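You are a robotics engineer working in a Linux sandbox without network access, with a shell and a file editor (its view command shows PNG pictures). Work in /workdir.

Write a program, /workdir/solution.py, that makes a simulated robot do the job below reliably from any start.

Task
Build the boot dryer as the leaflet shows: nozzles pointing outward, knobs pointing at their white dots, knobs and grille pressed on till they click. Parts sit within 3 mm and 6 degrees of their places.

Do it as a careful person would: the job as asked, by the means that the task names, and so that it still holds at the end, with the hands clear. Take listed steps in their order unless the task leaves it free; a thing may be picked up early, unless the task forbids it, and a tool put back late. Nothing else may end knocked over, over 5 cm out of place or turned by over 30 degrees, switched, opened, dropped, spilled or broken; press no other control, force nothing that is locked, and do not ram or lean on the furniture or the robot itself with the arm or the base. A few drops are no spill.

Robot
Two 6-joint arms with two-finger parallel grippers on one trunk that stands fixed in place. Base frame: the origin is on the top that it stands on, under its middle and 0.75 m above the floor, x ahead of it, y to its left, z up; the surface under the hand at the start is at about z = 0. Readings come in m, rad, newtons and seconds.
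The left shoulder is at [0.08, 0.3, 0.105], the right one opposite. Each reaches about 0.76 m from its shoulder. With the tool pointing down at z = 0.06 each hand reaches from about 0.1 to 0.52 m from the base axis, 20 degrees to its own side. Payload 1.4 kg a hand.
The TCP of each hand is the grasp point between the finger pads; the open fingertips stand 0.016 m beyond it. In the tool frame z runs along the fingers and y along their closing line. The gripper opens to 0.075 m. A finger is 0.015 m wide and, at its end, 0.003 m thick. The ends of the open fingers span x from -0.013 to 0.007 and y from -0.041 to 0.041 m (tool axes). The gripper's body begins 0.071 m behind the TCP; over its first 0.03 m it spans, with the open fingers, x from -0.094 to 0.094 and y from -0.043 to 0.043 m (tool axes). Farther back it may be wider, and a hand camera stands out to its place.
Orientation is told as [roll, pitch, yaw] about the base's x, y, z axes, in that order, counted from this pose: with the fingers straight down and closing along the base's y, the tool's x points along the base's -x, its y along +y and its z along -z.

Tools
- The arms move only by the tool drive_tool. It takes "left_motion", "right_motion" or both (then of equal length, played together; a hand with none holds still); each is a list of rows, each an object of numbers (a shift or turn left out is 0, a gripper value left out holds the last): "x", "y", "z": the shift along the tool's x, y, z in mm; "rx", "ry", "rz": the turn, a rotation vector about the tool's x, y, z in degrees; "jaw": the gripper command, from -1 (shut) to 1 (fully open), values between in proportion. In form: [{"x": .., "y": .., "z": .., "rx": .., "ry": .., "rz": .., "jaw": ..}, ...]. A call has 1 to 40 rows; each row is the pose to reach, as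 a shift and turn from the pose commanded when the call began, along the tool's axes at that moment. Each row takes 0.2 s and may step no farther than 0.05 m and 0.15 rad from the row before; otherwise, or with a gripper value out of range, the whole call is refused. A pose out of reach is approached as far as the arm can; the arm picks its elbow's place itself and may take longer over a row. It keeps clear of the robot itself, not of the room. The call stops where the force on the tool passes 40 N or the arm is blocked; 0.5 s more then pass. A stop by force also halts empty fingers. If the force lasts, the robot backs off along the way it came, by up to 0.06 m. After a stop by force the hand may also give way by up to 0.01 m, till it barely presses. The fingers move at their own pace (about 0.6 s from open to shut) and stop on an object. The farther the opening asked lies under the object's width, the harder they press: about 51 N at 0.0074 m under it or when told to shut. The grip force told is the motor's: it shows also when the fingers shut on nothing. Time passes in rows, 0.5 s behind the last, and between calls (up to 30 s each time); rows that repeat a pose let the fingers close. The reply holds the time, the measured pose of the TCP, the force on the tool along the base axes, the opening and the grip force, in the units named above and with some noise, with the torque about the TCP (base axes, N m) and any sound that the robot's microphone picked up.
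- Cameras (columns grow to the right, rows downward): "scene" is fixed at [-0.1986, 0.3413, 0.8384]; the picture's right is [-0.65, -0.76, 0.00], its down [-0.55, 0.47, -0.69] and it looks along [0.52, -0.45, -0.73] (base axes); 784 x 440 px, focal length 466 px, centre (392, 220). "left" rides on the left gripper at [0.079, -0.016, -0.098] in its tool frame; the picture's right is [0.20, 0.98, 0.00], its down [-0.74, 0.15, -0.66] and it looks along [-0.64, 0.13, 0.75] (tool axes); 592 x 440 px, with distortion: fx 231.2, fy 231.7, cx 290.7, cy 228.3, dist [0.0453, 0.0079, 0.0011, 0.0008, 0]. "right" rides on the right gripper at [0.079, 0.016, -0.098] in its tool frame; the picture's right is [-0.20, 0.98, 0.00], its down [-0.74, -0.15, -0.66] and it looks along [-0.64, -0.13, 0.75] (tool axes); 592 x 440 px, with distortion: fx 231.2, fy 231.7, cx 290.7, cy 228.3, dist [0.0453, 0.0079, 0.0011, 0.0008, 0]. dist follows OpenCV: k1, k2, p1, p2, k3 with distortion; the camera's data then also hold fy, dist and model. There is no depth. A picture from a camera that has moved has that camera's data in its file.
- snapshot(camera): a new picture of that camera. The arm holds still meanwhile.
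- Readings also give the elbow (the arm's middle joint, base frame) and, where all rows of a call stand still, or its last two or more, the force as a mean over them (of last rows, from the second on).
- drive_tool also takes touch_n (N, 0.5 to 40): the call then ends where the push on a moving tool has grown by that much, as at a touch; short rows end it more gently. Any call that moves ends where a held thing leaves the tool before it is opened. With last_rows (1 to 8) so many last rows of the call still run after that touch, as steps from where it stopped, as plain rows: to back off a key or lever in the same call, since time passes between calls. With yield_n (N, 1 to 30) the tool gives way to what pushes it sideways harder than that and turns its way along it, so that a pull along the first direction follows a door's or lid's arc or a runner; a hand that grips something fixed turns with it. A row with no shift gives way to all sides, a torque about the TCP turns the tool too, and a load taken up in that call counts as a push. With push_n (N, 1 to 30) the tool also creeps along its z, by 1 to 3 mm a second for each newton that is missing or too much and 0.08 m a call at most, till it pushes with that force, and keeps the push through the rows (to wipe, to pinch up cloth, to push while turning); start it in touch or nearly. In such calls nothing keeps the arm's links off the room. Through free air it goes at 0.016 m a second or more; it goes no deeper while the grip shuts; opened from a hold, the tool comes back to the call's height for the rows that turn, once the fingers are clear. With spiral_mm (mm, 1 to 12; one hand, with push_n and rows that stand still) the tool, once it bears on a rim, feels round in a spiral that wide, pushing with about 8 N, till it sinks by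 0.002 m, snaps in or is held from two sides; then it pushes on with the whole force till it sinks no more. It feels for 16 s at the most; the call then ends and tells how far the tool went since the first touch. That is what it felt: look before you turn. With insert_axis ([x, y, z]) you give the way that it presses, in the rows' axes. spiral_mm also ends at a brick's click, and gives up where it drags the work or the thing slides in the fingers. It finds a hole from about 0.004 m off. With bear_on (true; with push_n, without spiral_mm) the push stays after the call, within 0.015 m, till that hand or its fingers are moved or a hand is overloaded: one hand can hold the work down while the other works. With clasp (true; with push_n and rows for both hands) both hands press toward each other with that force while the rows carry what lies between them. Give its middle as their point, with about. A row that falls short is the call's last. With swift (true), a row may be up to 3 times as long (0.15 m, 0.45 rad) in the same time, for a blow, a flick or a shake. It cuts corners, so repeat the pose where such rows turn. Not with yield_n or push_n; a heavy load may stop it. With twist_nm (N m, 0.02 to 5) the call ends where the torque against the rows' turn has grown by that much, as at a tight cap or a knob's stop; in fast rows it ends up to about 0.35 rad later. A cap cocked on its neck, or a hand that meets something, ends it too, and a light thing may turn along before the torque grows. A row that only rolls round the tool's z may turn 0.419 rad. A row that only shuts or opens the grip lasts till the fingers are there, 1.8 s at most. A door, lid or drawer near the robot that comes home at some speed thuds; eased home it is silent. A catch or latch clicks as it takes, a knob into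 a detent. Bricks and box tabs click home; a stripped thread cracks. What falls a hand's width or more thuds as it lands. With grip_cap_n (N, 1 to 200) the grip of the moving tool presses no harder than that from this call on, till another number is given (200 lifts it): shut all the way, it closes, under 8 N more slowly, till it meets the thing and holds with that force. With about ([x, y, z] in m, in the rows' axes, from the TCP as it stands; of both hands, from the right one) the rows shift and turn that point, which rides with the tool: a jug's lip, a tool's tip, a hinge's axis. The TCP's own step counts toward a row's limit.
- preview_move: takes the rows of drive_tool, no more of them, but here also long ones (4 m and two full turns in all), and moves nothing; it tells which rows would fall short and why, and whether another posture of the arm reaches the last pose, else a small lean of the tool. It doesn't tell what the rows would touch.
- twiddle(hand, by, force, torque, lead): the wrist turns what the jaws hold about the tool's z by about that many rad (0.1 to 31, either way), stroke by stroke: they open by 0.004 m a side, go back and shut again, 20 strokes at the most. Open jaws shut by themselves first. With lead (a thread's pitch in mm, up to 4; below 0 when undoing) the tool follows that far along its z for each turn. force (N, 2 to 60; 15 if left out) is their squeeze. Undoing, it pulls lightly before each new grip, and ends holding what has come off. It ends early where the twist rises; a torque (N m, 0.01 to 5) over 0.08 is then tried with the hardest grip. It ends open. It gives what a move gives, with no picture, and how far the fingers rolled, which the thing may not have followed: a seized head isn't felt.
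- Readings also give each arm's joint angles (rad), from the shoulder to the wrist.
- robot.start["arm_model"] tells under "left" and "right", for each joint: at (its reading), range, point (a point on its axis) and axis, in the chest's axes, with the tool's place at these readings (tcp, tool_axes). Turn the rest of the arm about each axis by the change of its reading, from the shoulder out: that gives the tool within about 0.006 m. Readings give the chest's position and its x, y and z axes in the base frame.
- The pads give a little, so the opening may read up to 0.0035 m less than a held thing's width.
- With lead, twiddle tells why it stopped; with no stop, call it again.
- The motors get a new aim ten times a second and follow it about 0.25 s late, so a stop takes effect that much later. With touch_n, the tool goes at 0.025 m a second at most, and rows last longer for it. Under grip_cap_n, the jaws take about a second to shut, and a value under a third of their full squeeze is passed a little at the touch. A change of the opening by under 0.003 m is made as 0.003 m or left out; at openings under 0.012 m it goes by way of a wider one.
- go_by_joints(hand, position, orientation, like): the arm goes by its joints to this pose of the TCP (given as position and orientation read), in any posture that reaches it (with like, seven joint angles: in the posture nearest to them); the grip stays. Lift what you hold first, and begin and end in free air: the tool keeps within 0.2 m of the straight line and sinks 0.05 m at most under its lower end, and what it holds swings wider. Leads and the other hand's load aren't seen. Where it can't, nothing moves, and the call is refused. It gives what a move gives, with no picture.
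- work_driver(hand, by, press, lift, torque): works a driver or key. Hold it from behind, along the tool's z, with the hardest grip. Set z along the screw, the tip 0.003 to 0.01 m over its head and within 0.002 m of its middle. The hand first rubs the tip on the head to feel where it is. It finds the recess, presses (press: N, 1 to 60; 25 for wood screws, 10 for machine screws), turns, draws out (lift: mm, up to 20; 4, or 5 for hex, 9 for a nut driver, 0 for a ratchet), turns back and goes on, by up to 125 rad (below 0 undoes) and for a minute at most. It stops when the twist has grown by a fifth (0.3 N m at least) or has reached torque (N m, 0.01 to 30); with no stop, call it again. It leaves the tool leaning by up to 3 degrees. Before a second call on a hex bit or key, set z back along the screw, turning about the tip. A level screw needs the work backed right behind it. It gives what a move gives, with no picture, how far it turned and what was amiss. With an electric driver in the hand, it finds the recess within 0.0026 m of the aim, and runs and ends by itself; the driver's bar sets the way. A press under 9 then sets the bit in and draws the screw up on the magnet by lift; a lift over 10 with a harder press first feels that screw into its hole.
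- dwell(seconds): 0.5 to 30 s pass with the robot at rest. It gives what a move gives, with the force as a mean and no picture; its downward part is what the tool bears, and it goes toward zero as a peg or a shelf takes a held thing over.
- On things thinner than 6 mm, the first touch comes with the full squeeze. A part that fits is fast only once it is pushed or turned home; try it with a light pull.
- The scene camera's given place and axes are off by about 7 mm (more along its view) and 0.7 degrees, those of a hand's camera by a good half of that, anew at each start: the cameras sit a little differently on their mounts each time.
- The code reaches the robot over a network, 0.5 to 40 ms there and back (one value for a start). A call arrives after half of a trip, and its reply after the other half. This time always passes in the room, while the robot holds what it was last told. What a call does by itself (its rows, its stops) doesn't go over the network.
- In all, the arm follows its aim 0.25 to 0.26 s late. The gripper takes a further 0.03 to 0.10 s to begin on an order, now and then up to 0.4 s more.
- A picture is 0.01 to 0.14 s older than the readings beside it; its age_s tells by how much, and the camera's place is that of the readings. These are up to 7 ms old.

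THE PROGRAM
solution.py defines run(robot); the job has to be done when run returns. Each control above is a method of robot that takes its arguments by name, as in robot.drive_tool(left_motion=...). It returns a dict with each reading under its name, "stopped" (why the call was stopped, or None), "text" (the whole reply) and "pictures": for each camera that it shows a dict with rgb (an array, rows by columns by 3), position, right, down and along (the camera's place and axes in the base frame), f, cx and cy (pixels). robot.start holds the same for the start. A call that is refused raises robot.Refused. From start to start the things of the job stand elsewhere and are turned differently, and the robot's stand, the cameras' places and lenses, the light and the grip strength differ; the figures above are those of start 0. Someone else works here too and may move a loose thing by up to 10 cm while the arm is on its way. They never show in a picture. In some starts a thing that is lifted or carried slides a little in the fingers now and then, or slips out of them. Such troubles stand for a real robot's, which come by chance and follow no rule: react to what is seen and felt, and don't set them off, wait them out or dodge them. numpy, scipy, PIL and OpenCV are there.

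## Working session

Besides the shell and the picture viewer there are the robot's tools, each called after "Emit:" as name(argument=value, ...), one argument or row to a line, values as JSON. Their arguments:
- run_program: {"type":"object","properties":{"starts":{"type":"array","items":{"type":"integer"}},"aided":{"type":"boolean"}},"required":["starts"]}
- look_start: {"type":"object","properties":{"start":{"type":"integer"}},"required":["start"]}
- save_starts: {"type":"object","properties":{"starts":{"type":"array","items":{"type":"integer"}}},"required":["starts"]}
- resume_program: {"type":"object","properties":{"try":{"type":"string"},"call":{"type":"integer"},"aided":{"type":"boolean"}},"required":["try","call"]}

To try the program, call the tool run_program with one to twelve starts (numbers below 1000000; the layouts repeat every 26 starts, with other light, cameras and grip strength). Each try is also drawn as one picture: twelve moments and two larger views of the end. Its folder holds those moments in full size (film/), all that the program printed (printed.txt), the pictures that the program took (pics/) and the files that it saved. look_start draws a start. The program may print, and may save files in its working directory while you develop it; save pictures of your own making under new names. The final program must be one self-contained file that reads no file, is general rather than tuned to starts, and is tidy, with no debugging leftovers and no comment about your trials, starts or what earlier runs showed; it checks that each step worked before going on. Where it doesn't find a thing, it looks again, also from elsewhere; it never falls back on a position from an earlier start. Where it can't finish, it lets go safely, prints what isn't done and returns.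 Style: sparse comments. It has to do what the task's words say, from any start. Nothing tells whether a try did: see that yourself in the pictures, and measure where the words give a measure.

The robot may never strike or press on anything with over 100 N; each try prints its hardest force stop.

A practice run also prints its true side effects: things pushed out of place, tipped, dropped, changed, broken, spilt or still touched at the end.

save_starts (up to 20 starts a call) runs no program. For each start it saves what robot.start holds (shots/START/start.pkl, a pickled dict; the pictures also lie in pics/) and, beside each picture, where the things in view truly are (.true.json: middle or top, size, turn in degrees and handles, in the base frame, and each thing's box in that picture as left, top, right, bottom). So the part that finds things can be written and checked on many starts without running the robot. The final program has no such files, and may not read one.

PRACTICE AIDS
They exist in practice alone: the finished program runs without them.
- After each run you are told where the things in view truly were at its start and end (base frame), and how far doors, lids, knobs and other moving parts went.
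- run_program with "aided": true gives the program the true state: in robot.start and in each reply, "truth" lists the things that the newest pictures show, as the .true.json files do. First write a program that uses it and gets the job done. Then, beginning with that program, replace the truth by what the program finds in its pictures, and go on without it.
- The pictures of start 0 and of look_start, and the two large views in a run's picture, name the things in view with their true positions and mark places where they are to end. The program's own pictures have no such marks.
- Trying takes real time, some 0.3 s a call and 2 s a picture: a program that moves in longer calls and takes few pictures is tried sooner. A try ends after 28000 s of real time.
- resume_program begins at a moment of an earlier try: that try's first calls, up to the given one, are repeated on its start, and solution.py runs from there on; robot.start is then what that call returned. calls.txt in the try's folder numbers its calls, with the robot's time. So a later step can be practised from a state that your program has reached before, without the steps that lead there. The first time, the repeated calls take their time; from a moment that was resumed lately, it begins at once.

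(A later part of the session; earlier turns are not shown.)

```bash
cd /workdir; cat src/50_space.py src/60_parts.py src/65_scene.py
```

```text
# ---------------------------------------------------------------- free space

def finger_balls(gap):
    """Balls (x, y, z, radius) that fill the fingers, in the tool frame."""
    balls = []
    for z in (14, 7, -2, -14, -29, -46, -62):
        r = min(1.7 + 0.145 * (16 - z), 11)
        near, far = 7.3 - 0.05 * z - r, max(1.02 * z - 18, -68) + r
        for x in np.linspace(near, far, 2 + int((near - far) / (2 * r + 6))):
            balls += [(x, side * (gap / MM / 2 + r), z, r) for side in (1, -1)]
    return np.array(balls) * MM


def hand_balls(hand, gap):
    y = MOUNT[hand][1, 3] / MM
    palm = [(x, k, -90, 20) for x in (-8, -42, -76) for k in (-30, 0, 30)]
    camera = [(82, y, -101, 21), (56, y, -112, 12), (32, y, -118, 14)]
    return np.r_[finger_balls(gap), np.array(palm + camera + [(-44, 0, -130, 38)]) * MM]


ARM_BALLS = {1: [(0, 0, 130, 45), (0, 0, 200, 45)],
             2: [(0, 0, 0, 52), (-55, 0, 20, 48), (-60, 0, 80, 42), (-60, 0, 135, 40), (-60, 0, 190, 40)],
             3: [(0, 0, 0, 48)], 4: [(0, 0, 0, 45)]}
TABLE = slab([-2, -2, -1], [2, 2, 0])
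STAND = [post(0 * Z, 0.036 * Z, 0.037), post([0.02, 0, 0.05], [-0.25, 0, 0.75], 0.012)]
for y in (0.3, -0.3):
    STAND += [slab([0.038, y - 0.09, 0], [0.082, y + 0.09, 0.043]), post([0.063, y, 0], [0.063, y, 0.123], 0.044)]
KEEP_OFF = 0.017
OWN = 0.012


class Space:
    """The room that one arm has among a set of blocks, with its jaws at a gap and perhaps holding points."""

    def __init__(self, calibration, hand, blocks, gap, held=np.zeros((0, 3)), keep_off=KEEP_OFF):
        self.calibration, self.hand, self.blocks, self.keep_off = calibration, hand, blocks, keep_off
        self.tool_balls = np.r_[hand_balls(hand, gap), np.c_[held, np.zeros(len(held))]]

    def balls(self, q):
        frames = self.calibration.frames(self.hand, q)
        groups = [(frames[k], np.array(balls) * MM) for k, balls in ARM_BALLS.items()] + [(frames[-1], self.tool_balls)]
        return (np.concatenate([apply(T, balls[:, :3]) for T, balls in groups], -2),
                np.concatenate([balls[:, 3] for _, balls in groups]))

    def clearance(self, q):
        """Room to the blocks, and to where the robot stops short of its own stand or arm."""
        centres, radii = self.balls(q)
        room = (distance(self.blocks, centres) - radii).min(-1)
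        stand = (distance(STAND, centres[..., 2:, :], 0.1) - radii[2:] - self.keep_off).min(-1)
        bulky = centres[..., np.isin(radii, (0.020, 0.021)), None, :]
        own = (norm(bulky - centres[..., None, :7, :]) - radii[:7] - 0.02).min((-1, -2)) - OWN
        return np.min([room, stand, own], 0)

    def route(self, start, goal, margin=0.018):
        """Postures from start to goal with free straight joint moves between them."""
        ends = np.array([start, goal])
        places, rooms = self.calibration.tool(self.hand, ends)[:, :3, 3], self.clearance(ends)

        def free(q):
            away = norm(self.calibration.tool(self.hand, q)[:, None, :3, 3] - places)
            return self.clearance(q) > np.minimum(margin, (rooms - 0.002 + 0.1 * away).min(1))

        if free(densify(ends, 0.03)).all():
            return ends[1:]
        rng = np.random.default_rng(0)
        vias = start + (goal - start) * rng.uniform(-0.4, 1.4, (500, 1)).clip(0, 1)
        vias += rng.normal([0, -0.25, 0, -0.2, 0, 0], [0.2, 0.35, 0.35, 0.4, 0.3, 0.4], (500, 6)) * rng.random((500, 1))
        vias = vias[joint_room(vias) > 0.04]
        nodes = np.r_[ends, vias[free(vias)][:120]]
        cost = norm((nodes[:, None] - nodes) * [1, 1, 0.8, 0.5, 0.4, 0.25]) + 0.05
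        checked = set()
        for _ in range(600):
            before = dijkstra(cost, indices=1, return_predecessors=True)[1]
            if before[0] < 0:
                break
            path = [0]
            while path[-1] != 1:
                path.append(before[path[-1]])
            for a, b in zip(path, path[1:]):
                if (a, b) not in checked and not free(densify(nodes[[a, b]], 0.03)).all():
                    cost[a, b] = cost[b, a] = np.inf
                    break
                checked.add((a, b))
            else:
                return nodes[path[1:]]
        raise Failed('no free path')


# ---------------------------------------------------------------- the parts and the leaflet's steps

AZIMUTHS, TILTS = np.meshgrid(np.arange(36) * 10 * DEG, np.arange(-14, 16) * 12 * DEG, indexing='ij')


class Hold:
    """The grips, by azimuth and tilt, that pinch a part across a width at a height (mm) on its axis.

    With facing, the fingers have to meet two flat faces, which takes that azimuth or its opposite.
    """

    def __init__(self, shape, width, height, facing=None):
        self.width, self.point = width * MM, height * MM * Z
        self.opening, self.parting = min(OPEN, self.width + 0.026), min(OPEN, self.width + 0.014)
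        self.pad = (0.012 if height < 20 else 0.008) * Z
        self.grips = pointing(np.tile(self.point, AZIMUTHS.shape + (1,)), AZIMUTHS, TILTS) @ shift(-self.pad)
        balls = hand_balls('left', self.width)
        self.allowed = (distance(shape.blocks, apply(self.grips, balls[:, :3])) - balls[:, 3]).min(-1) > -0.002
        if facing is not None:
            self.allowed &= np.abs(np.sin(AZIMUTHS - facing * DEG)) < 0.01


class Kind:
    """turns tells how many yaws of the part look alike; push is the force that sends it home."""

    def __init__(self, name, shape, colour, turns, push, *holds):
        self.name, self.shape, self.colour, self.turns, self.push = name, shape, colour, turns, push
        self.holds = [Hold(shape, *hold) for hold in holds]
        self.rests = [np.eye(4)]
        self.inside, around = shape.probes(0.72), shape.probes(1, 0.016)
        self.around = around[distance(shape.blocks, around) > 0.012]

    def yaws(self, rest):
        """The headings at which the part looks different in a rest."""
        turns = self.turns if abs(rest[2, 2]) > 0.9 else 1
        return np.arange(0, 359 / turns, 15) * DEG

    def spun(self, pose):
        """A pose turned about the part's own axis, in steps through all its different looks."""
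        return pose @ turn(2, self.yaws(np.eye(4)))


CEDAR = Kind('cedar block', cedar_shape(), 'brown', 2, 6, (14, 38, 0), (40, 38, 90))
FILTER = Kind('filter', filter_shape(), 'green', 2, 6, (6, 19.9, 0))
GRILLE = Kind('grille', grille_shape(), 'white', 36, 25, (59.6, 12))
HEAT_KNOB = Kind('heat knob', knob_shape(14.4, 13.6, 12.6, 17.9, 1.5, 12.8, 1.6), 'red', 1, 25, (28.8, 10))
TIMER_KNOB = Kind('timer knob', knob_shape(), 'black', 1, 25, (34, 10))
CUP = Kind('drip cup', cup_shape(), 'blue', 36, 5, (60, 8))
TUBE = Kind('air tube', tube_shape(76, 95), 'white', 36, 6, (38, 50))
EXTENSION = Kind('extension', tube_shape(53, 72), 'blue', 36, 6, (38, 32))
BOOT = Kind('boot nozzle', nozzle_shape(26.8, 1, 58.2, 40.1, 85.6, 17.9, 17.8, 11.6), 'black', 1, 4, (38, 22))
SHOE = Kind('shoe nozzle', nozzle_shape(31.9, 5, 51.8, 34.3, 70.1, 18.1, 17.9, 11.5, 8.8), 'orange', 1, 4, (38, 22))


@dataclass(eq=False)
class Part:
    kind: Kind
    pose: np.ndarray
    place: 'Place' = None

    @property
    def blocks(self):
        return self.kind.shape.blocks_at(self.pose)


@dataclass(eq=False)
class Place:
    """Where a part belongs in the dryer's frame, and the height of its foot as it starts to go on."""
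    kind: Kind
    x: float
    y: float
    seat: float
    entry: float
    yaw: float = 0.0
    below: 'Place' = None
    part: Part = None
    tries: int = 0

    def pose(self, z=None):
        return standing(self.x * MM, self.y * MM, self.yaw, (self.seat if z is None else z) * MM)


def leaflet_steps():
    left = np.pi / 2
    cups = [Place(CUP, x, y, DECK, SPIGOT_TOP) for x, y in SPIGOTS]
    tubes = [Place(TUBE, cup.x, cup.y, DECK + 14, SPIGOT_TOP, below=cup) for cup in cups]

    def on(kind, below, shoulder):
        seat = below.seat + shoulder
        return Place(kind, below.x, below.y, seat, seat + 19, np.sign(below.y) * left, below)

    extensions = [on(EXTENSION, tube, 76) for tube in tubes[:2]]
    well = Place(FILTER, WELL_X, 0, 38, 56, left)
    return [[Place(CEDAR, SLOT_X, 0, 25, DECK, left), well],
            [Place(GRILLE, WELL_X, 0, DECK, 58, below=well)],
            [Place(HEAT_KNOB, HEAT_X, 0, DECK, 57, left), Place(TIMER_KNOB, TIMER_X, 0, DECK, 57, left)],
            cups, tubes, extensions,
            [on(BOOT, extension, 53) for extension in extensions],
            [on(SHOE, tube, 76) for tube in tubes[2:]]]


# ---------------------------------------------------------------- planning

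PARKED = np.array([0, -0.7, 1.75, 1.15, 0, 0])
LOOK_HEIGHT = 0.13


def backed_off(tools, rise):
    """Tool poses drawn back by a height, half way between straight up and along the fingers."""
    away = Z - tools[..., :3, 2]
    return shift(away / np.maximum(away[..., 2:], 0.5) * np.asarray(rise)[..., None]) @ tools


def overlook(tools):
    return backed_off(tools, np.maximum(LOOK_HEIGHT - tools[..., 2, 3], 0.055))


def raised(tools, rise):
    return shift(rise * Z) @ tools


@dataclass
class Move:
    """One carry of a part: the arm, its grip, and the pose to reach, on the table or in the dryer's frame."""
    score: float
    part: Part
    hand: str
    hold: Hold
    grip: np.ndarray
    target: np.ndarray
    place: Place = None
    held: np.ndarray = None


class Planner:
    """Knows what stands where, and chooses grips that have room both at the start and at the goal."""

    def __init__(self, calibration, arms):
        self.calibration, self.arms = calibration, arms
        self.parts, self.room, self.leaflet = [], {}, None
        self.banned = {hand: [] for hand in arms}
        self.keep_off = KEEP_OFF
        self.rng = np.random.default_rng(0)

    def blocks(self, hand, without=(), other_parked=True):
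        """Everything but the table and the dryer."""
        other = next(arm for arm in self.arms.values() if arm.hand != hand)
        centres, radii = Space(self.calibration, other.hand, [], OPEN).balls(PARKED if other_parked else other.q)
        blocks = [slab(centre - r, centre + r, r) for centre, r in zip(centres, radii) if r > 0.01]
        return sum([part.blocks for part in self.parts if part not in without] + list(self.room.values()), blocks)

    def space(self, hand, gap, part=None, held=None):
        """The free space of a hand that holds part at pose held in the tool frame, or nothing."""
        probes = np.zeros((0, 3)) if held is None else apply(held, part.kind.shape.probes())
        blocks = self.blocks(hand, [part], False) + DRYER.blocks_at(self.calibration.dryer) + [TABLE]
        return Space(self.calibration, hand, blocks, gap, probes)

    def rate(self, hand, gap, blocks, floor, stages, wanted):
        """The least room, among blocks and to the joints' limits, over the stages of each wanted tool path."""
        balls, tools = hand_balls(hand, gap), stages[0]
        wanted = wanted & ((apply(tools, balls[:, :3])[..., 2] - balls[:, 3]).min(-1) > floor + 0.001)
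        for tool in self.banned[hand]:
            wanted &= norm((tools - tool)[..., :3, :].reshape(wanted.shape + (-1,)) * np.tile([1, 1, 1, 15], 3)) > 0.5
        space = Space(self.calibration, hand, blocks, gap, keep_off=self.keep_off)
        q = [self.calibration.joints(hand, tools[wanted]) for tools in stages]
        room = np.min([(joint_room(stage) - 0.035) / 8 for stage in q], 0)
        for stage in q:
            room[room > 0] = np.minimum(room[room > 0], space.clearance(stage[room > 0]))
        score = np.full(wanted.shape, -1.0)
        score[wanted] = room
        return score

    def rate_on_table(self, hand, hold, tools, wanted, *without):
        blocks = self.blocks(hand, without) + DRYER.blocks_at(self.calibration.dryer)
        stages = [tools, backed_off(tools, 0.025), backed_off(tools, 0.05), overlook(tools), raised(tools, 0.04)]
        return self.rate(hand, hold.opening, blocks, 0, stages, wanted & (tools[..., 2, 2] < -0.4))

    def rate_take(self, hand, hold, part, *without):
        return self.rate_on_table(hand, hold, part.pose @ hold.grips, hold.allowed, part, *without)

    def rate_on_dryer(self, hand, hold, tools, wanted, place, *without):
        dryer, depth = self.calibration.dryer, (place.entry - place.seat) * MM
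        blocks = self.blocks(hand, [*without, place.below and place.below.part])
        blocks += [block for block in DRYER.blocks_at(dryer)[2:] if norm((block[0] - dryer @ place.pose())[:2, 3]) > MM]
        stages = [tools, raised(tools, depth), raised(tools, depth + 0.025), backed_off(tools, 0.025),
                  backed_off(tools, 0.05)]
        return self.rate(hand, hold.parting, blocks, DECK * MM, stages, wanted)

    def rate_give(self, hand, hold, place):
        """Scores of the grips at a place, each for the best of the part's equal yaws, and those yaws."""
        tools = self.calibration.dryer @ place.pose() @ hold.grips
        score = self.rate_on_dryer(hand, hold, tools, hold.allowed & (TILTS > -0.3), place)
        steps = np.arange(0, 36, 36 // place.kind.turns)
        rolled = np.array([np.roll(score, -k, 0) for k in steps])
        return rolled.max(0), steps[rolled.argmax(0)] * 10 * DEG

    @staticmethod
    def merit(take, give):
        """Favours room at both ends and upright fingers."""
        least = np.minimum(take, give)
        merit = least.clip(None, 0.015) + 0.2 * (take + give) - 0.008 * np.abs(TILTS - 12 * DEG)
        return np.where(least > 0.002, merit + 0.05, -1)

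    def direct(self, parts, places):
        """Pairs the parts with the places; gives the easiest move of the best pairing, or None."""
        moves = {}
        for hand, hold in itertools.product(self.arms, places[0].kind.holds):
            takes = {part: self.rate_take(hand, hold, part) for part in parts}
            for place in places if any(take.max() > 0 for take in takes.values()) else ():
                give, yaws = self.rate_give(hand, hold, place)
                for part, take in takes.items():
                    merit = self.merit(take, give)
                    k = np.unravel_index(merit.argmax(), merit.shape)
                    move = Move(merit[k], part, hand, hold, hold.grips[k], place.pose() @ turn(2, yaws[k]), place)
                    if move.score > moves.get((part, place), SimpleNamespace(score=0)).score:
                        moves[part, place] = move
        pairings = [[moves[pair] for pair in zip(parts, order) if pair in moves] for order in itertools.permutations(places)]
        return best_of(max(pairings, key=lambda pairing: sum(move.score for move in pairing)))

    def free_spots(self, part, count):
        """Upright poses on the table with room all round."""
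        size = np.abs(part.kind.shape.corners[:, :2]).max()
        spots = self.rng.uniform(self.bounds[0] + [0.1, 0.07, 0.012], self.bounds[1] - [0.1, 0.07, -0.012], (4000, 3))
        blocks = self.blocks('left', [part]) + STAND + DRYER.blocks_at(self.calibration.dryer)
        spots = spots[distance(blocks, spots, 0.1) > size + 0.025][:count]
        return shift(spots * [1, 1, 0]) @ turn(2, self.rng.uniform(-np.pi, np.pi, len(spots)))

    def at_spots(self, hand, hold, score, spots, part):
        """For each spot the best of some grips that have this score elsewhere, and the room at both ends."""
        merit = self.merit(score, score).ravel()
        good = np.flatnonzero(merit > 0)
        if not len(good) or not len(spots):
            return np.full(len(spots), -1.0), spots
        good = good[np.argsort(self.rng.uniform(0, 0.01, len(good)) - merit[good])[:12]]
        grips = hold.grips.reshape(-1, 4, 4)[good]
        there = self.rate_on_table(hand, hold, spots[:, None] @ grips, np.ones((len(spots), len(good)), bool), part)
        both = np.minimum(there, score.ravel()[good]) + 0.1 * there
        return both.max(1), grips[both.argmax(1)]

    def relay(self, part, places, spots=None):
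        """The best move of a part to a free spot from which it can go straight to one of the places, if any."""
        options = list(itertools.product(self.arms, part.kind.holds))
        takes = [self.rate_take(hand, hold, part) for hand, hold in options]
        if np.max(takes) < 0.002:
            return None
        spots = self.free_spots(part, 500) if spots is None else spots
        gives = [np.max([self.rate_give(hand, hold, place)[0] for place in places], 0) for hand, hold in options]
        onward = np.max([self.at_spots(*option, give, spots, part)[0] for option, give in zip(options, gives)], 0)
        spots, onward, moves = spots[onward > 0.005], onward[onward > 0.005], []
        for (hand, hold), take in zip(options, takes) if len(spots) else ():
            score, grips = self.at_spots(hand, hold, take, spots, part)
            way = norm(spots[:, :3, 3] - part.pose[:3, 3])
            score = np.where(score > 0.002, np.minimum(score, onward) + 0.3 * (score + onward) + 0.01 * (1.5 - way), -1)
            moves.append(Move(score.max(), part, hand, hold, grips[score.argmax()], spots[score.argmax()]))
        return best_of(moves)

    def unblock(self, part, places):
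        """The best move of a neighbour that keeps the fingers from a part; places are all those still open."""
        near = [other for other in self.parts
                if other is not part and not other.place and norm((other.pose - part.pose)[:3, 3]) < 0.17]
        options = list(itertools.product(self.arms, part.kind.holds))
        for count in (1, 2):
            for group in itertools.combinations(near, count):
                if max(self.rate_take(*option, part, *group).max() for option in options) > 0.004:
                    for other in group:
                        spots = self.free_spots(other, 700)
                        spots = spots[norm(spots[:, :3, 3] - part.pose[:3, 3]) > 0.18]
                        move = self.relay(other, [place for place in places if place.kind is other.kind], spots)
                        if move:
                            return move
        return None

    def choose(self, places, later):
        """The next move toward filling one of these places."""
        groups = [([part for part in self.parts if part.kind is kind and not part.place],
                   [place for place in places if place.kind is kind]) for kind in dict.fromkeys(p.kind for p in places)]
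        for self.keep_off in (KEEP_OFF, KEEP_OFF - 0.012):
            for parts, open_places in groups:
                move = (self.direct(parts, open_places) or best_of(self.relay(part, open_places) for part in parts)
                        or best_of(self.unblock(part, later) for part in parts))
                if move:
                    return move
        return None


def best_of(moves):
    return max((move for move in moves if move and move.score > 0), key=lambda move: move.score, default=None)
```

```bash
cd /workdir; cat src/70_finding.py src/80_survey.py
```

```text
# ---------------------------------------------------------------- finding things

CELL = 0.005
FLOOR = grid(np.arange(-0.1, 0.9, CELL), np.arange(-1, 0.9, CELL), [0.0])[:, :, 0]


def worth(colour):
    """What each label tells about a point being inside a thing of this colour."""
    table = np.zeros(len(LABEL), np.float32)
    table[[LABEL['wood'], LABEL[colour]]] = -2, 1
    return table


def table_bounds(views):
    """The lowest and the highest corner of the table top."""
    wood = np.any([view.lookup(view.labels, FLOOR, LABEL['unseen']) == LABEL['wood'] for view in views], 0)
    cells = FLOOR[cv2.morphologyEx(wood.astype(np.uint8), cv2.MORPH_OPEN, np.ones((7, 7))) > 0]
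    if len(cells) < 2000:
        raise Failed('the table is not in sight')
    return np.percentile(cells, [0.1, 99.9], 0)


def likeliest(views, colour, points, places, bias=0):
    """Of many places (x, y, yaw) of a big thing, the one where its points show its colour best."""
    poses = shift(places * [1, 1, 0]) @ turn(2, places[:, 2])
    points = apply(poses, points)
    score = sum(worth(colour)[view.lookup(view.labels, points, LABEL['unseen'])].mean(1) for view in views)
    return poses[np.argmax(score / len(views) + bias)]


def dryer_by_colour(view, guess, doubt):
    steps = np.linspace(-1, 1, 31) * min(3 * doubt, 0.25)
    places = grid(steps, steps, np.arange(-5, 6) * min(7 * DEG, doubt)).reshape(-1, 3)
    deck = grid(np.linspace(-110, 110, 6), np.linspace(-125, 125, 6), [DECK]).reshape(-1, 3) * MM
    bias = -0.03 * (norm(places[:, :2]) / doubt) ** 2
    return likeliest([view], 'black', deck, places + [*guess[:2, 3], heading(guess)], bias)


def find_leaflet(views, dryer):
    """The leaflet stands at the front of the bright patch behind the dryer where no wood shows."""
    x, y = dryer[:2, 3]
    places = grid(x + np.arange(0.1, 0.36, 0.008), y + np.arange(-0.25, 0.25, 0.01), np.arange(-2, 3) * 4 * DEG)
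    places = places.reshape(-1, 3)
    face = apply(LEAFLET.blocks[0][0], grid([-1], np.linspace(-0.97, 0.97, 11), [-0.97, -0.8, -0.5]).reshape(-1, 3)
                 * LEAFLET.blocks[0][1])
    pose = likeliest(views, 'white', face, places, -2 * places[:, 0])
    sights = [(view, inv(view.pose), [(DRYER, inv(view.pose) @ dryer)]) for view in views]
    return fit(LEAFLET, pose, spread_of([0.015, 0.015, 0.001], 0.003, 0.05), sights, (14, 10, 6, 4, 3))


class Evidence:
    """For each colour, how well the pictures agree that a point over the table is in an unknown thing."""

    LEVEL = 0.01

    def __init__(self, views, bounds, known):
        """known lists the shape, the pose and the colours of things that are accounted for."""
        self.low = bounds[0] + [0, 0, self.LEVEL / 2]
        axes = [np.arange(a, b, CELL) for a, b in zip(*bounds[:, :2])] + [np.arange(self.low[2], 0.1, self.LEVEL)]
        self.points = grid(*axes)
        self.votes = np.zeros((len(LABEL),) + self.points.shape[:3], np.float32)
        for view in views:
            labels = view.labels.copy()
            for shape, pose, colours in known:
                outline = np.zeros_like(labels)
                view.paint(outline, shape, inv(view.pose) @ pose, 1)
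                outline = cv2.dilate(outline, np.ones((5, 5), np.uint8)) > 0
                labels[outline & np.isin(labels, [LABEL[colour] for colour in colours])] = LABEL['unseen']
            weight = 1 / (0.5 + (norm(self.points[:, :, :1] - view.pose[:3, 3]) / 0.35) ** 2)
            seen = view.lookup(labels, self.points, LABEL['unseen'])
            for label, votes in enumerate(self.votes[:-1]):
                votes += weight * (seen == label)

    def peaks(self, kind, rests, count, blocks):
        """The best few poses for a part in any of its rests: its colour within it and free air round it."""
        total = self.votes.sum(0) + 0.3
        coloured = np.tensordot(worth(kind.colour), self.votes, 1) / total
        empty = np.minimum((4 * self.votes[LABEL['wood']] + 0.3) / total - 1, 0)
        nx, ny, nz = total.shape
        poses = [turn(2, yaw) @ rest for rest in rests for yaw in kind.yaws(rest)]
        scores = np.zeros((len(poses), nx, ny), np.float32)
        for volume, probes in ((coloured, kind.inside), (empty, kind.around)):
            volume = np.pad(volume, ((24, 24), (24, 24), (0, 0)), 'edge')
            for score, pose in zip(scores, poses):
                cells = np.rint(apply(pose, probes) / [CELL, CELL, self.LEVEL] + [24, 24, -0.5]).astype(int)
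                cells = cells[(cells[:, 2] >= 0) & (cells[:, 2] < nz)]
                for i, j, k in cells:
                    score += volume[i:i + nx, j:j + ny, k] / len(cells)
        floor, found = self.points[:, :, 0], []
        best = np.where(distance(blocks, floor) > 0.012, scores.max(0), -3)
        for _ in range(count):
            i, j = np.unravel_index(best.argmax(), best.shape)
            found.append((best[i, j], shift(floor[i, j] * [1, 1, 0]) @ poses[scores[:, i, j].argmax()]))
            best[norm(floor - floor[i, j]) < 0.035] = -3
        return found


def shown_share(view, shape, T, blockers):
    """The share of a shape's edges that nothing hides and that lie in the picture."""
    eye = inv(T)[:3, 3]
    points, _, _, shown = shape.edges(eye)
    return len(visible_edges(view, shape, T, blockers)[0]) / (1 + (~shape.hides(eye, points[shown])).sum())


def confirm(shape, poses, views, others):
    """The best of some poses, fitted to the pictures that show it largest, and the share of edges that match."""
    middle, sights = apply(poses[0], shape.middle[None]), []
    for view in sorted(views, key=lambda view: norm(middle[0] - view.pose[:3, 3]) / view.focal[0]):
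        if len(sights) < 4 and view.lookup(view.free, middle, 0)[0]:
            blockers = [(other, inv(view.pose) @ there) for other, there in others]
            if shown_share(view, shape, inv(view.pose) @ poses[0], blockers) > 0.35:
                sights.append((view, inv(view.pose), blockers))
    if not sights:
        return poses[0], 0
    trials = [[fit(shape, pose, on_table(pose, 0.004, 0.15), [sight], (6, 4, 3, 2)) for sight in sights] for pose in poses]
    fits = max(trials, key=lambda fits: sum(found.hits for found in fits))
    twist = np.average([to_twist(inv(fits[0].pose) @ found.pose) for found in fits], 0,
                       [found.hits * found.share ** 2 + 1e-6 for found in fits])
    return fits[0].pose @ from_twist(twist), np.mean(sorted(found.share for found in fits)[-2:])


def on_table(pose, position, yaw):
    """The spread of a thing that may have slid and turned on the table."""
    A = adjoint(inv(pose) @ shift(pose[:3, 3]))
    return A @ spread_of([position, position, 0.0012], 0.003, yaw) @ A.T


# ---------------------------------------------------------------- looking round

class Surveyor(Planner):
    """Moves the arms through free space and keeps the picture of the room up to date."""

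    def __init__(self, robot):
        calibration = Calibration()
        super().__init__(calibration, {hand: Arm(robot, hand, calibration) for hand in SHOULDER})
        self.robot = robot
        self.views, self.latest, self.lost_at = [], {}, None

    def go(self, arm, goal, gap=None, part=None, held=None):
        """Takes the hand through free air to a posture."""
        if np.isnan(goal).any():
            raise Failed('a pose is out of reach')
        for _ in range(2):
            if arm.adrift:
                arm.anchor()
            for via in self.space(arm.hand, max(arm.gap, gap or 0), part, held).route(arm.q, goal):
                stopped = arm.follow([via], gap=gap)
                if part:
                    self.feel(arm, part)
                if stopped or np.abs(arm.q - via).max() > 0.04:
                    arm.adrift = True
                    break
            else:
                return
        raise Failed('the arm was held up')

    def feel(self, arm, part):
        """Makes sure that a part is still between the fingers."""
        if arm.gap < 0.002:
            self.lose(part, arm.tool[:3, 3])
            raise Failed(f'the {part.kind.name} slipped out of the fingers')

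    def lose(self, part, near):
        self.parts.remove(part)
        self.lost_at = near * [1, 1, 0]
        if part.place:
            part.place.part = None

    def park(self, arm):
        if np.abs(arm.q - PARKED).max() > 0.05:
            self.go(arm, PARKED)

    def make_way(self, arm):
        for other in self.arms.values():
            if other is not arm:
                self.park(other)

    def look(self, camera):
        view = View(camera, self.robot.snapshot(camera=camera)['pictures'][camera])
        if camera in self.arms:
            arm, T = self.arms[camera], inv(self.calibration.mount(camera))
            view.q, view.way = solve_joints(SHOULDER[camera], view.read @ inv(MOUNT[camera])), arm.way.copy()
            view.paint(view.free, PALM, T, 0)
            for side, finger in FINGERS.items():
                view.paint(view.free, finger, T @ shift(side * arm.gap / 2 * Y), 0)
            view.free = cv2.erode(view.free, np.ones((7, 7) if camera in self.latest else (25, 25), np.uint8))
        view.pose = self.calibration.camera(view)[0]
        self.latest[camera] = view
        return view

    def in_the_way(self, view, *without):
        return [(part.kind.shape, inv(view.pose) @ part.pose) for part in self.parts if part not in without]

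    def sight(self, view, blockers=()):
        """Fits the dryer to a picture and learns from it; tells whether it was there."""
        calibration = self.calibration
        T, J, jitter = calibration.expect(view, calibration.dryer, True)
        spread = J @ calibration.cov @ J.T + jitter
        doubt = np.sqrt(spread.diagonal()[:3].max())
        guesses = [(T, spread)]
        if doubt > 0.012 and view.camera != 'scene':
            dark = inv(view.pose) @ dryer_by_colour(view, calibration.dryer, doubt)
            guesses = [(dark, spread_of([0.01, 0.01, 0.015], 0.04, 0.06))] + guesses * int(doubt < 0.04)
        best = max((search_fit(DRYER, view, *guess, self.rng, blockers) for guess in guesses), key=lambda f: f.hits)
        if best.share < 0.38 or best.count < 100:
            return False
        calibration.add(view, best.pose, best.information)
        view.pose = calibration.camera(view)[0]
        return True

    def lookouts(self, arm, places, yaws, tilts):
        """The postures with good room among those that point the fingers like this."""
        q = arm.joints(pointing(places, yaws, tilts))
        q = q[joint_room(q) > 0.06]
        return q[self.space(arm.hand, OPEN).clearance(q) > 0.024]

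    def calibrate(self, arm, count=8):
        """Looks at the dryer from the postures that teach the most about the arm."""
        calibration, n = self.calibration, 2500
        self.make_way(arm)
        seen = 0
        for attempt in range(2 * count):
            centre = calibration.dryer[:3, 3]
            places = centre + self.rng.uniform([-0.2, -0.25, 0.135], [0.06, 0.25, 0.26], (n, 3))
            toward = centre + 0.08 * X - places
            yaws = np.arctan2(toward[:, 1], toward[:, 0]) + self.rng.uniform(-0.6, 0.6, n)
            q = self.lookouts(arm, places, yaws, self.rng.uniform(0, 40 * DEG, n))
            x, y, depth = (inv(calibration.tool(arm.hand, q) @ MOUNT[arm.hand]) @ [*centre[:2], 0.05, 1]).T[:3]
            good = (np.abs(x / depth) < 0.5) & (np.abs(y / depth + 0.275) < 0.275)
            if not good.any():
                break
            gain = (depth - 2 * np.abs(x) + self.rng.normal(0, 0.03 * attempt, len(x)))[good]
            if seen:
                gain = [calibration.doubt(arm.hand, posture) for posture in q[good][:120]]
            self.go(arm, q[good][np.argmax(gain)], OPEN)
            view = self.look(arm.hand)
            if self.sight(view):
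                self.views.append(view)
                self.guard_leaflet()
                seen += 1
                if seen == count:
                    return
        if seen < count - 3:
            raise Failed('the dryer is not in sight')

    def guard_leaflet(self):
        """Until the leaflet is found, keeps clear of wherever it might stand."""
        if self.leaflet is None:
            behind = standing(self.calibration.dryer[0, 3] + 0.15, 0) @ turn(1, 20 * DEG)
            T, half, corner = slab([0, -0.6, 0], [0.3, 0.6, 0.31])
            self.room['leaflet'] = [(behind @ T, half, corner)]

    def fence(self, views):
        """Walls rise behind and to the right of the table; other things stand beyond its left edge."""
        self.bounds = (_, right, _), (back, left, _) = table_bounds(views)
        self.room['walls'] = [slab([-1, -2, 0], [2, right, 1]), slab([back, -2, 0], [2, 2, 1]),
                              slab([0.1, left + 0.03, 0], [2, 2, 0.27])]

    def prepare(self):
        self.fence([View('scene', self.robot.start['pictures']['scene'])])
        self.room['unknown'] = [slab([-1, -1, 0], [1, 1, 0.1])]
        self.guard_leaflet()
        for arm in self.arms.values():
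            arm.follow([arm.q - [0, 0.25, 0, 0, 0, 0]])
        for arm in self.arms.values():
            self.park(arm)
        for hand in ('right', 'left'):
            self.calibrate(self.arms[hand])
        self.park(self.arms['left'])
        scene = self.look('scene')
        if self.sight(scene):
            self.views.append(scene)
        for view in self.views:
            view.pose = self.calibration.camera(view)[0]
        found = find_leaflet(self.views, self.calibration.dryer)
        if found.share > 0.15:
            self.leaflet = found.pose
            self.room['leaflet'] = LEAFLET.blocks_at(found.pose)

    def coverage(self, view, pose, cells):
        """How well a camera at this pose would show each cell."""
        view = copy.copy(view)
        view.pose, eye = pose, pose[:3, 3]
        away = norm(cells - eye)
        shown = view.lookup(view.free, cells, 0) * np.clip(1.7 - away / 0.35, 0.3 * (eye[2] > 0.5), 1) * eye[2] / away
        for shape, T in [(DRYER, self.calibration.dryer)] + [(LEAFLET, self.leaflet)] * (self.leaflet is not None):
            back = inv(T)
            shown[shown > 0] *= ~shape.hides(apply(back, eye[None])[0], apply(back, cells[shown > 0]))
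        return shown

    def look_round(self, count, near=None, doubtful=()):
        """Adds the pictures that show most of what the others don't: near a point, or of doubtful cells."""
        cells = FLOOR[::4, ::4].reshape(-1, 3)
        cells = cells[((cells > self.bounds[0]) & (cells < self.bounds[1]))[:, :2].all(1) & (distance(STAND, cells) > 0.02)]
        need = np.clip(0.7 + 8 * cells[:, 0], 0.1, 1) if near is None else 0.01 + np.exp(-(norm(cells - near) / 0.15) ** 2)
        for view in self.views:
            need *= 1 - 0.7 * self.coverage(view, view.pose, cells + 0.008 * Z)
        if len(doubtful):
            cells, need = np.r_[cells, doubtful[::12]], np.r_[need, np.full(len(doubtful[::12]), need.max() / 2)]
        cells = cells + 0.008 * Z
        options, n = [], 1200
        for hand, arm in self.arms.items():
            swing = self.rng.uniform(-2.3, 2.3, n)
            places = SHOULDER[hand][:3, 3] + self.rng.uniform(0.15, 0.5, (n, 1)) * turn(2, swing)[:, :3, 0]
            places[:, 2] = self.rng.uniform(0.14, 0.26, n)
            for q in self.lookouts(arm, places, swing + self.rng.uniform(-1.5, 1.5, n), self.rng.uniform(-0.3, 0.4, n))[:120]:
                pose = self.calibration.tool(hand, q) @ self.calibration.mount(hand)
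                options.append((hand, q, self.coverage(self.latest[hand], pose, cells)))
        chosen = []
        for _ in range(min(count, len(options))):
            chosen.append(options.pop(np.argmax([shown @ need for _, _, shown in options])))
            need *= 1 - 0.7 * chosen[-1][2]
        for hand, q, _ in sorted(chosen, key=lambda option: (option[0], option[1][0])):
            try:
                self.make_way(self.arms[hand])
                self.go(self.arms[hand], q, OPEN)
            except Failed:
                continue
            self.views.append(self.look(hand))

    def missing(self):
        kinds = [place.kind for step in leaflet_steps() for place in step]
        for part in self.parts:
            kinds.remove(part.kind)
        return kinds

    def detect(self, fallen=False):
        """Adds the missing parts that the pictures show; gives the cells that they leave in doubt."""
        fixed = [(DRYER, self.calibration.dryer, ['black'])]
        blocks = DRYER.blocks_at(self.calibration.dryer) + self.room['walls']
        blocks += [(T, half + 0.016, corner) for T, half, corner in STAND]
        if self.leaflet is not None:
            fixed.append((LEAFLET, self.leaflet, ['white', 'black']))
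            T, half, corner = slab([0, -0.2, 0], [0.4, 0.2, 1])
            blocks.append((self.leaflet @ T, half, corner))
        known = fixed + [(part.kind.shape, part.pose, [part.kind.colour]) for part in self.parts]
        evidence, others = Evidence(self.views, self.bounds, known), [thing[:2] for thing in known]
        missing, offers = self.missing(), []
        for kind in dict.fromkeys(missing):
            for rest in kind.rests if fallen else kind.rests[:1]:
                for score, pose in evidence.peaks(kind, [rest], missing.count(kind) + 2, blocks):
                    if score > 0.05:
                        pose, share = confirm(kind.shape, [pose], self.views, others)
                        offers.append((score + 2 * share, Part(kind, pose)))
        for merit, part in sorted(offers, key=lambda offer: -offer[0]):
            taken = [block for other in self.parts for block in other.blocks]
            if merit > 0.9 and part.kind in self.missing() and distance(taken, apply(part.pose, part.kind.inside)).min() > 0:
                if part.kind.turns < 36 and lean(part.pose) < 0.3:
                    part.pose = confirm(part.kind.shape, part.kind.spun(part.pose), self.views, others)[0]
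                self.parts.append(part)
        floor = evidence.points[:, :, 0] * [1, 1, 0]
        blocks += [block for part in self.parts for block in part.blocks]
        return floor[(evidence.votes[LABEL['wood'], :, :, 0] < 0.1) & (distance(blocks, floor) > 0.015)]

    def search(self):
        """Looks until all parts are found, keeping the hands above any that aren't."""
        near, self.lost_at = self.lost_at, None
        self.room['unknown'] = [slab([-1, -1, 0], [1, 1, 0.1])]
        try:
            self.look_round(*((10,) if near is None else (2, near)))
            for attempt in range(5):
                doubtful = self.detect(near is not None or attempt > 2)
                if not self.missing() or attempt == 4:
                    break
                self.look_round(3, near if attempt < 1 else None, doubtful)
        finally:
            self.views = []
            del self.room['unknown']
```

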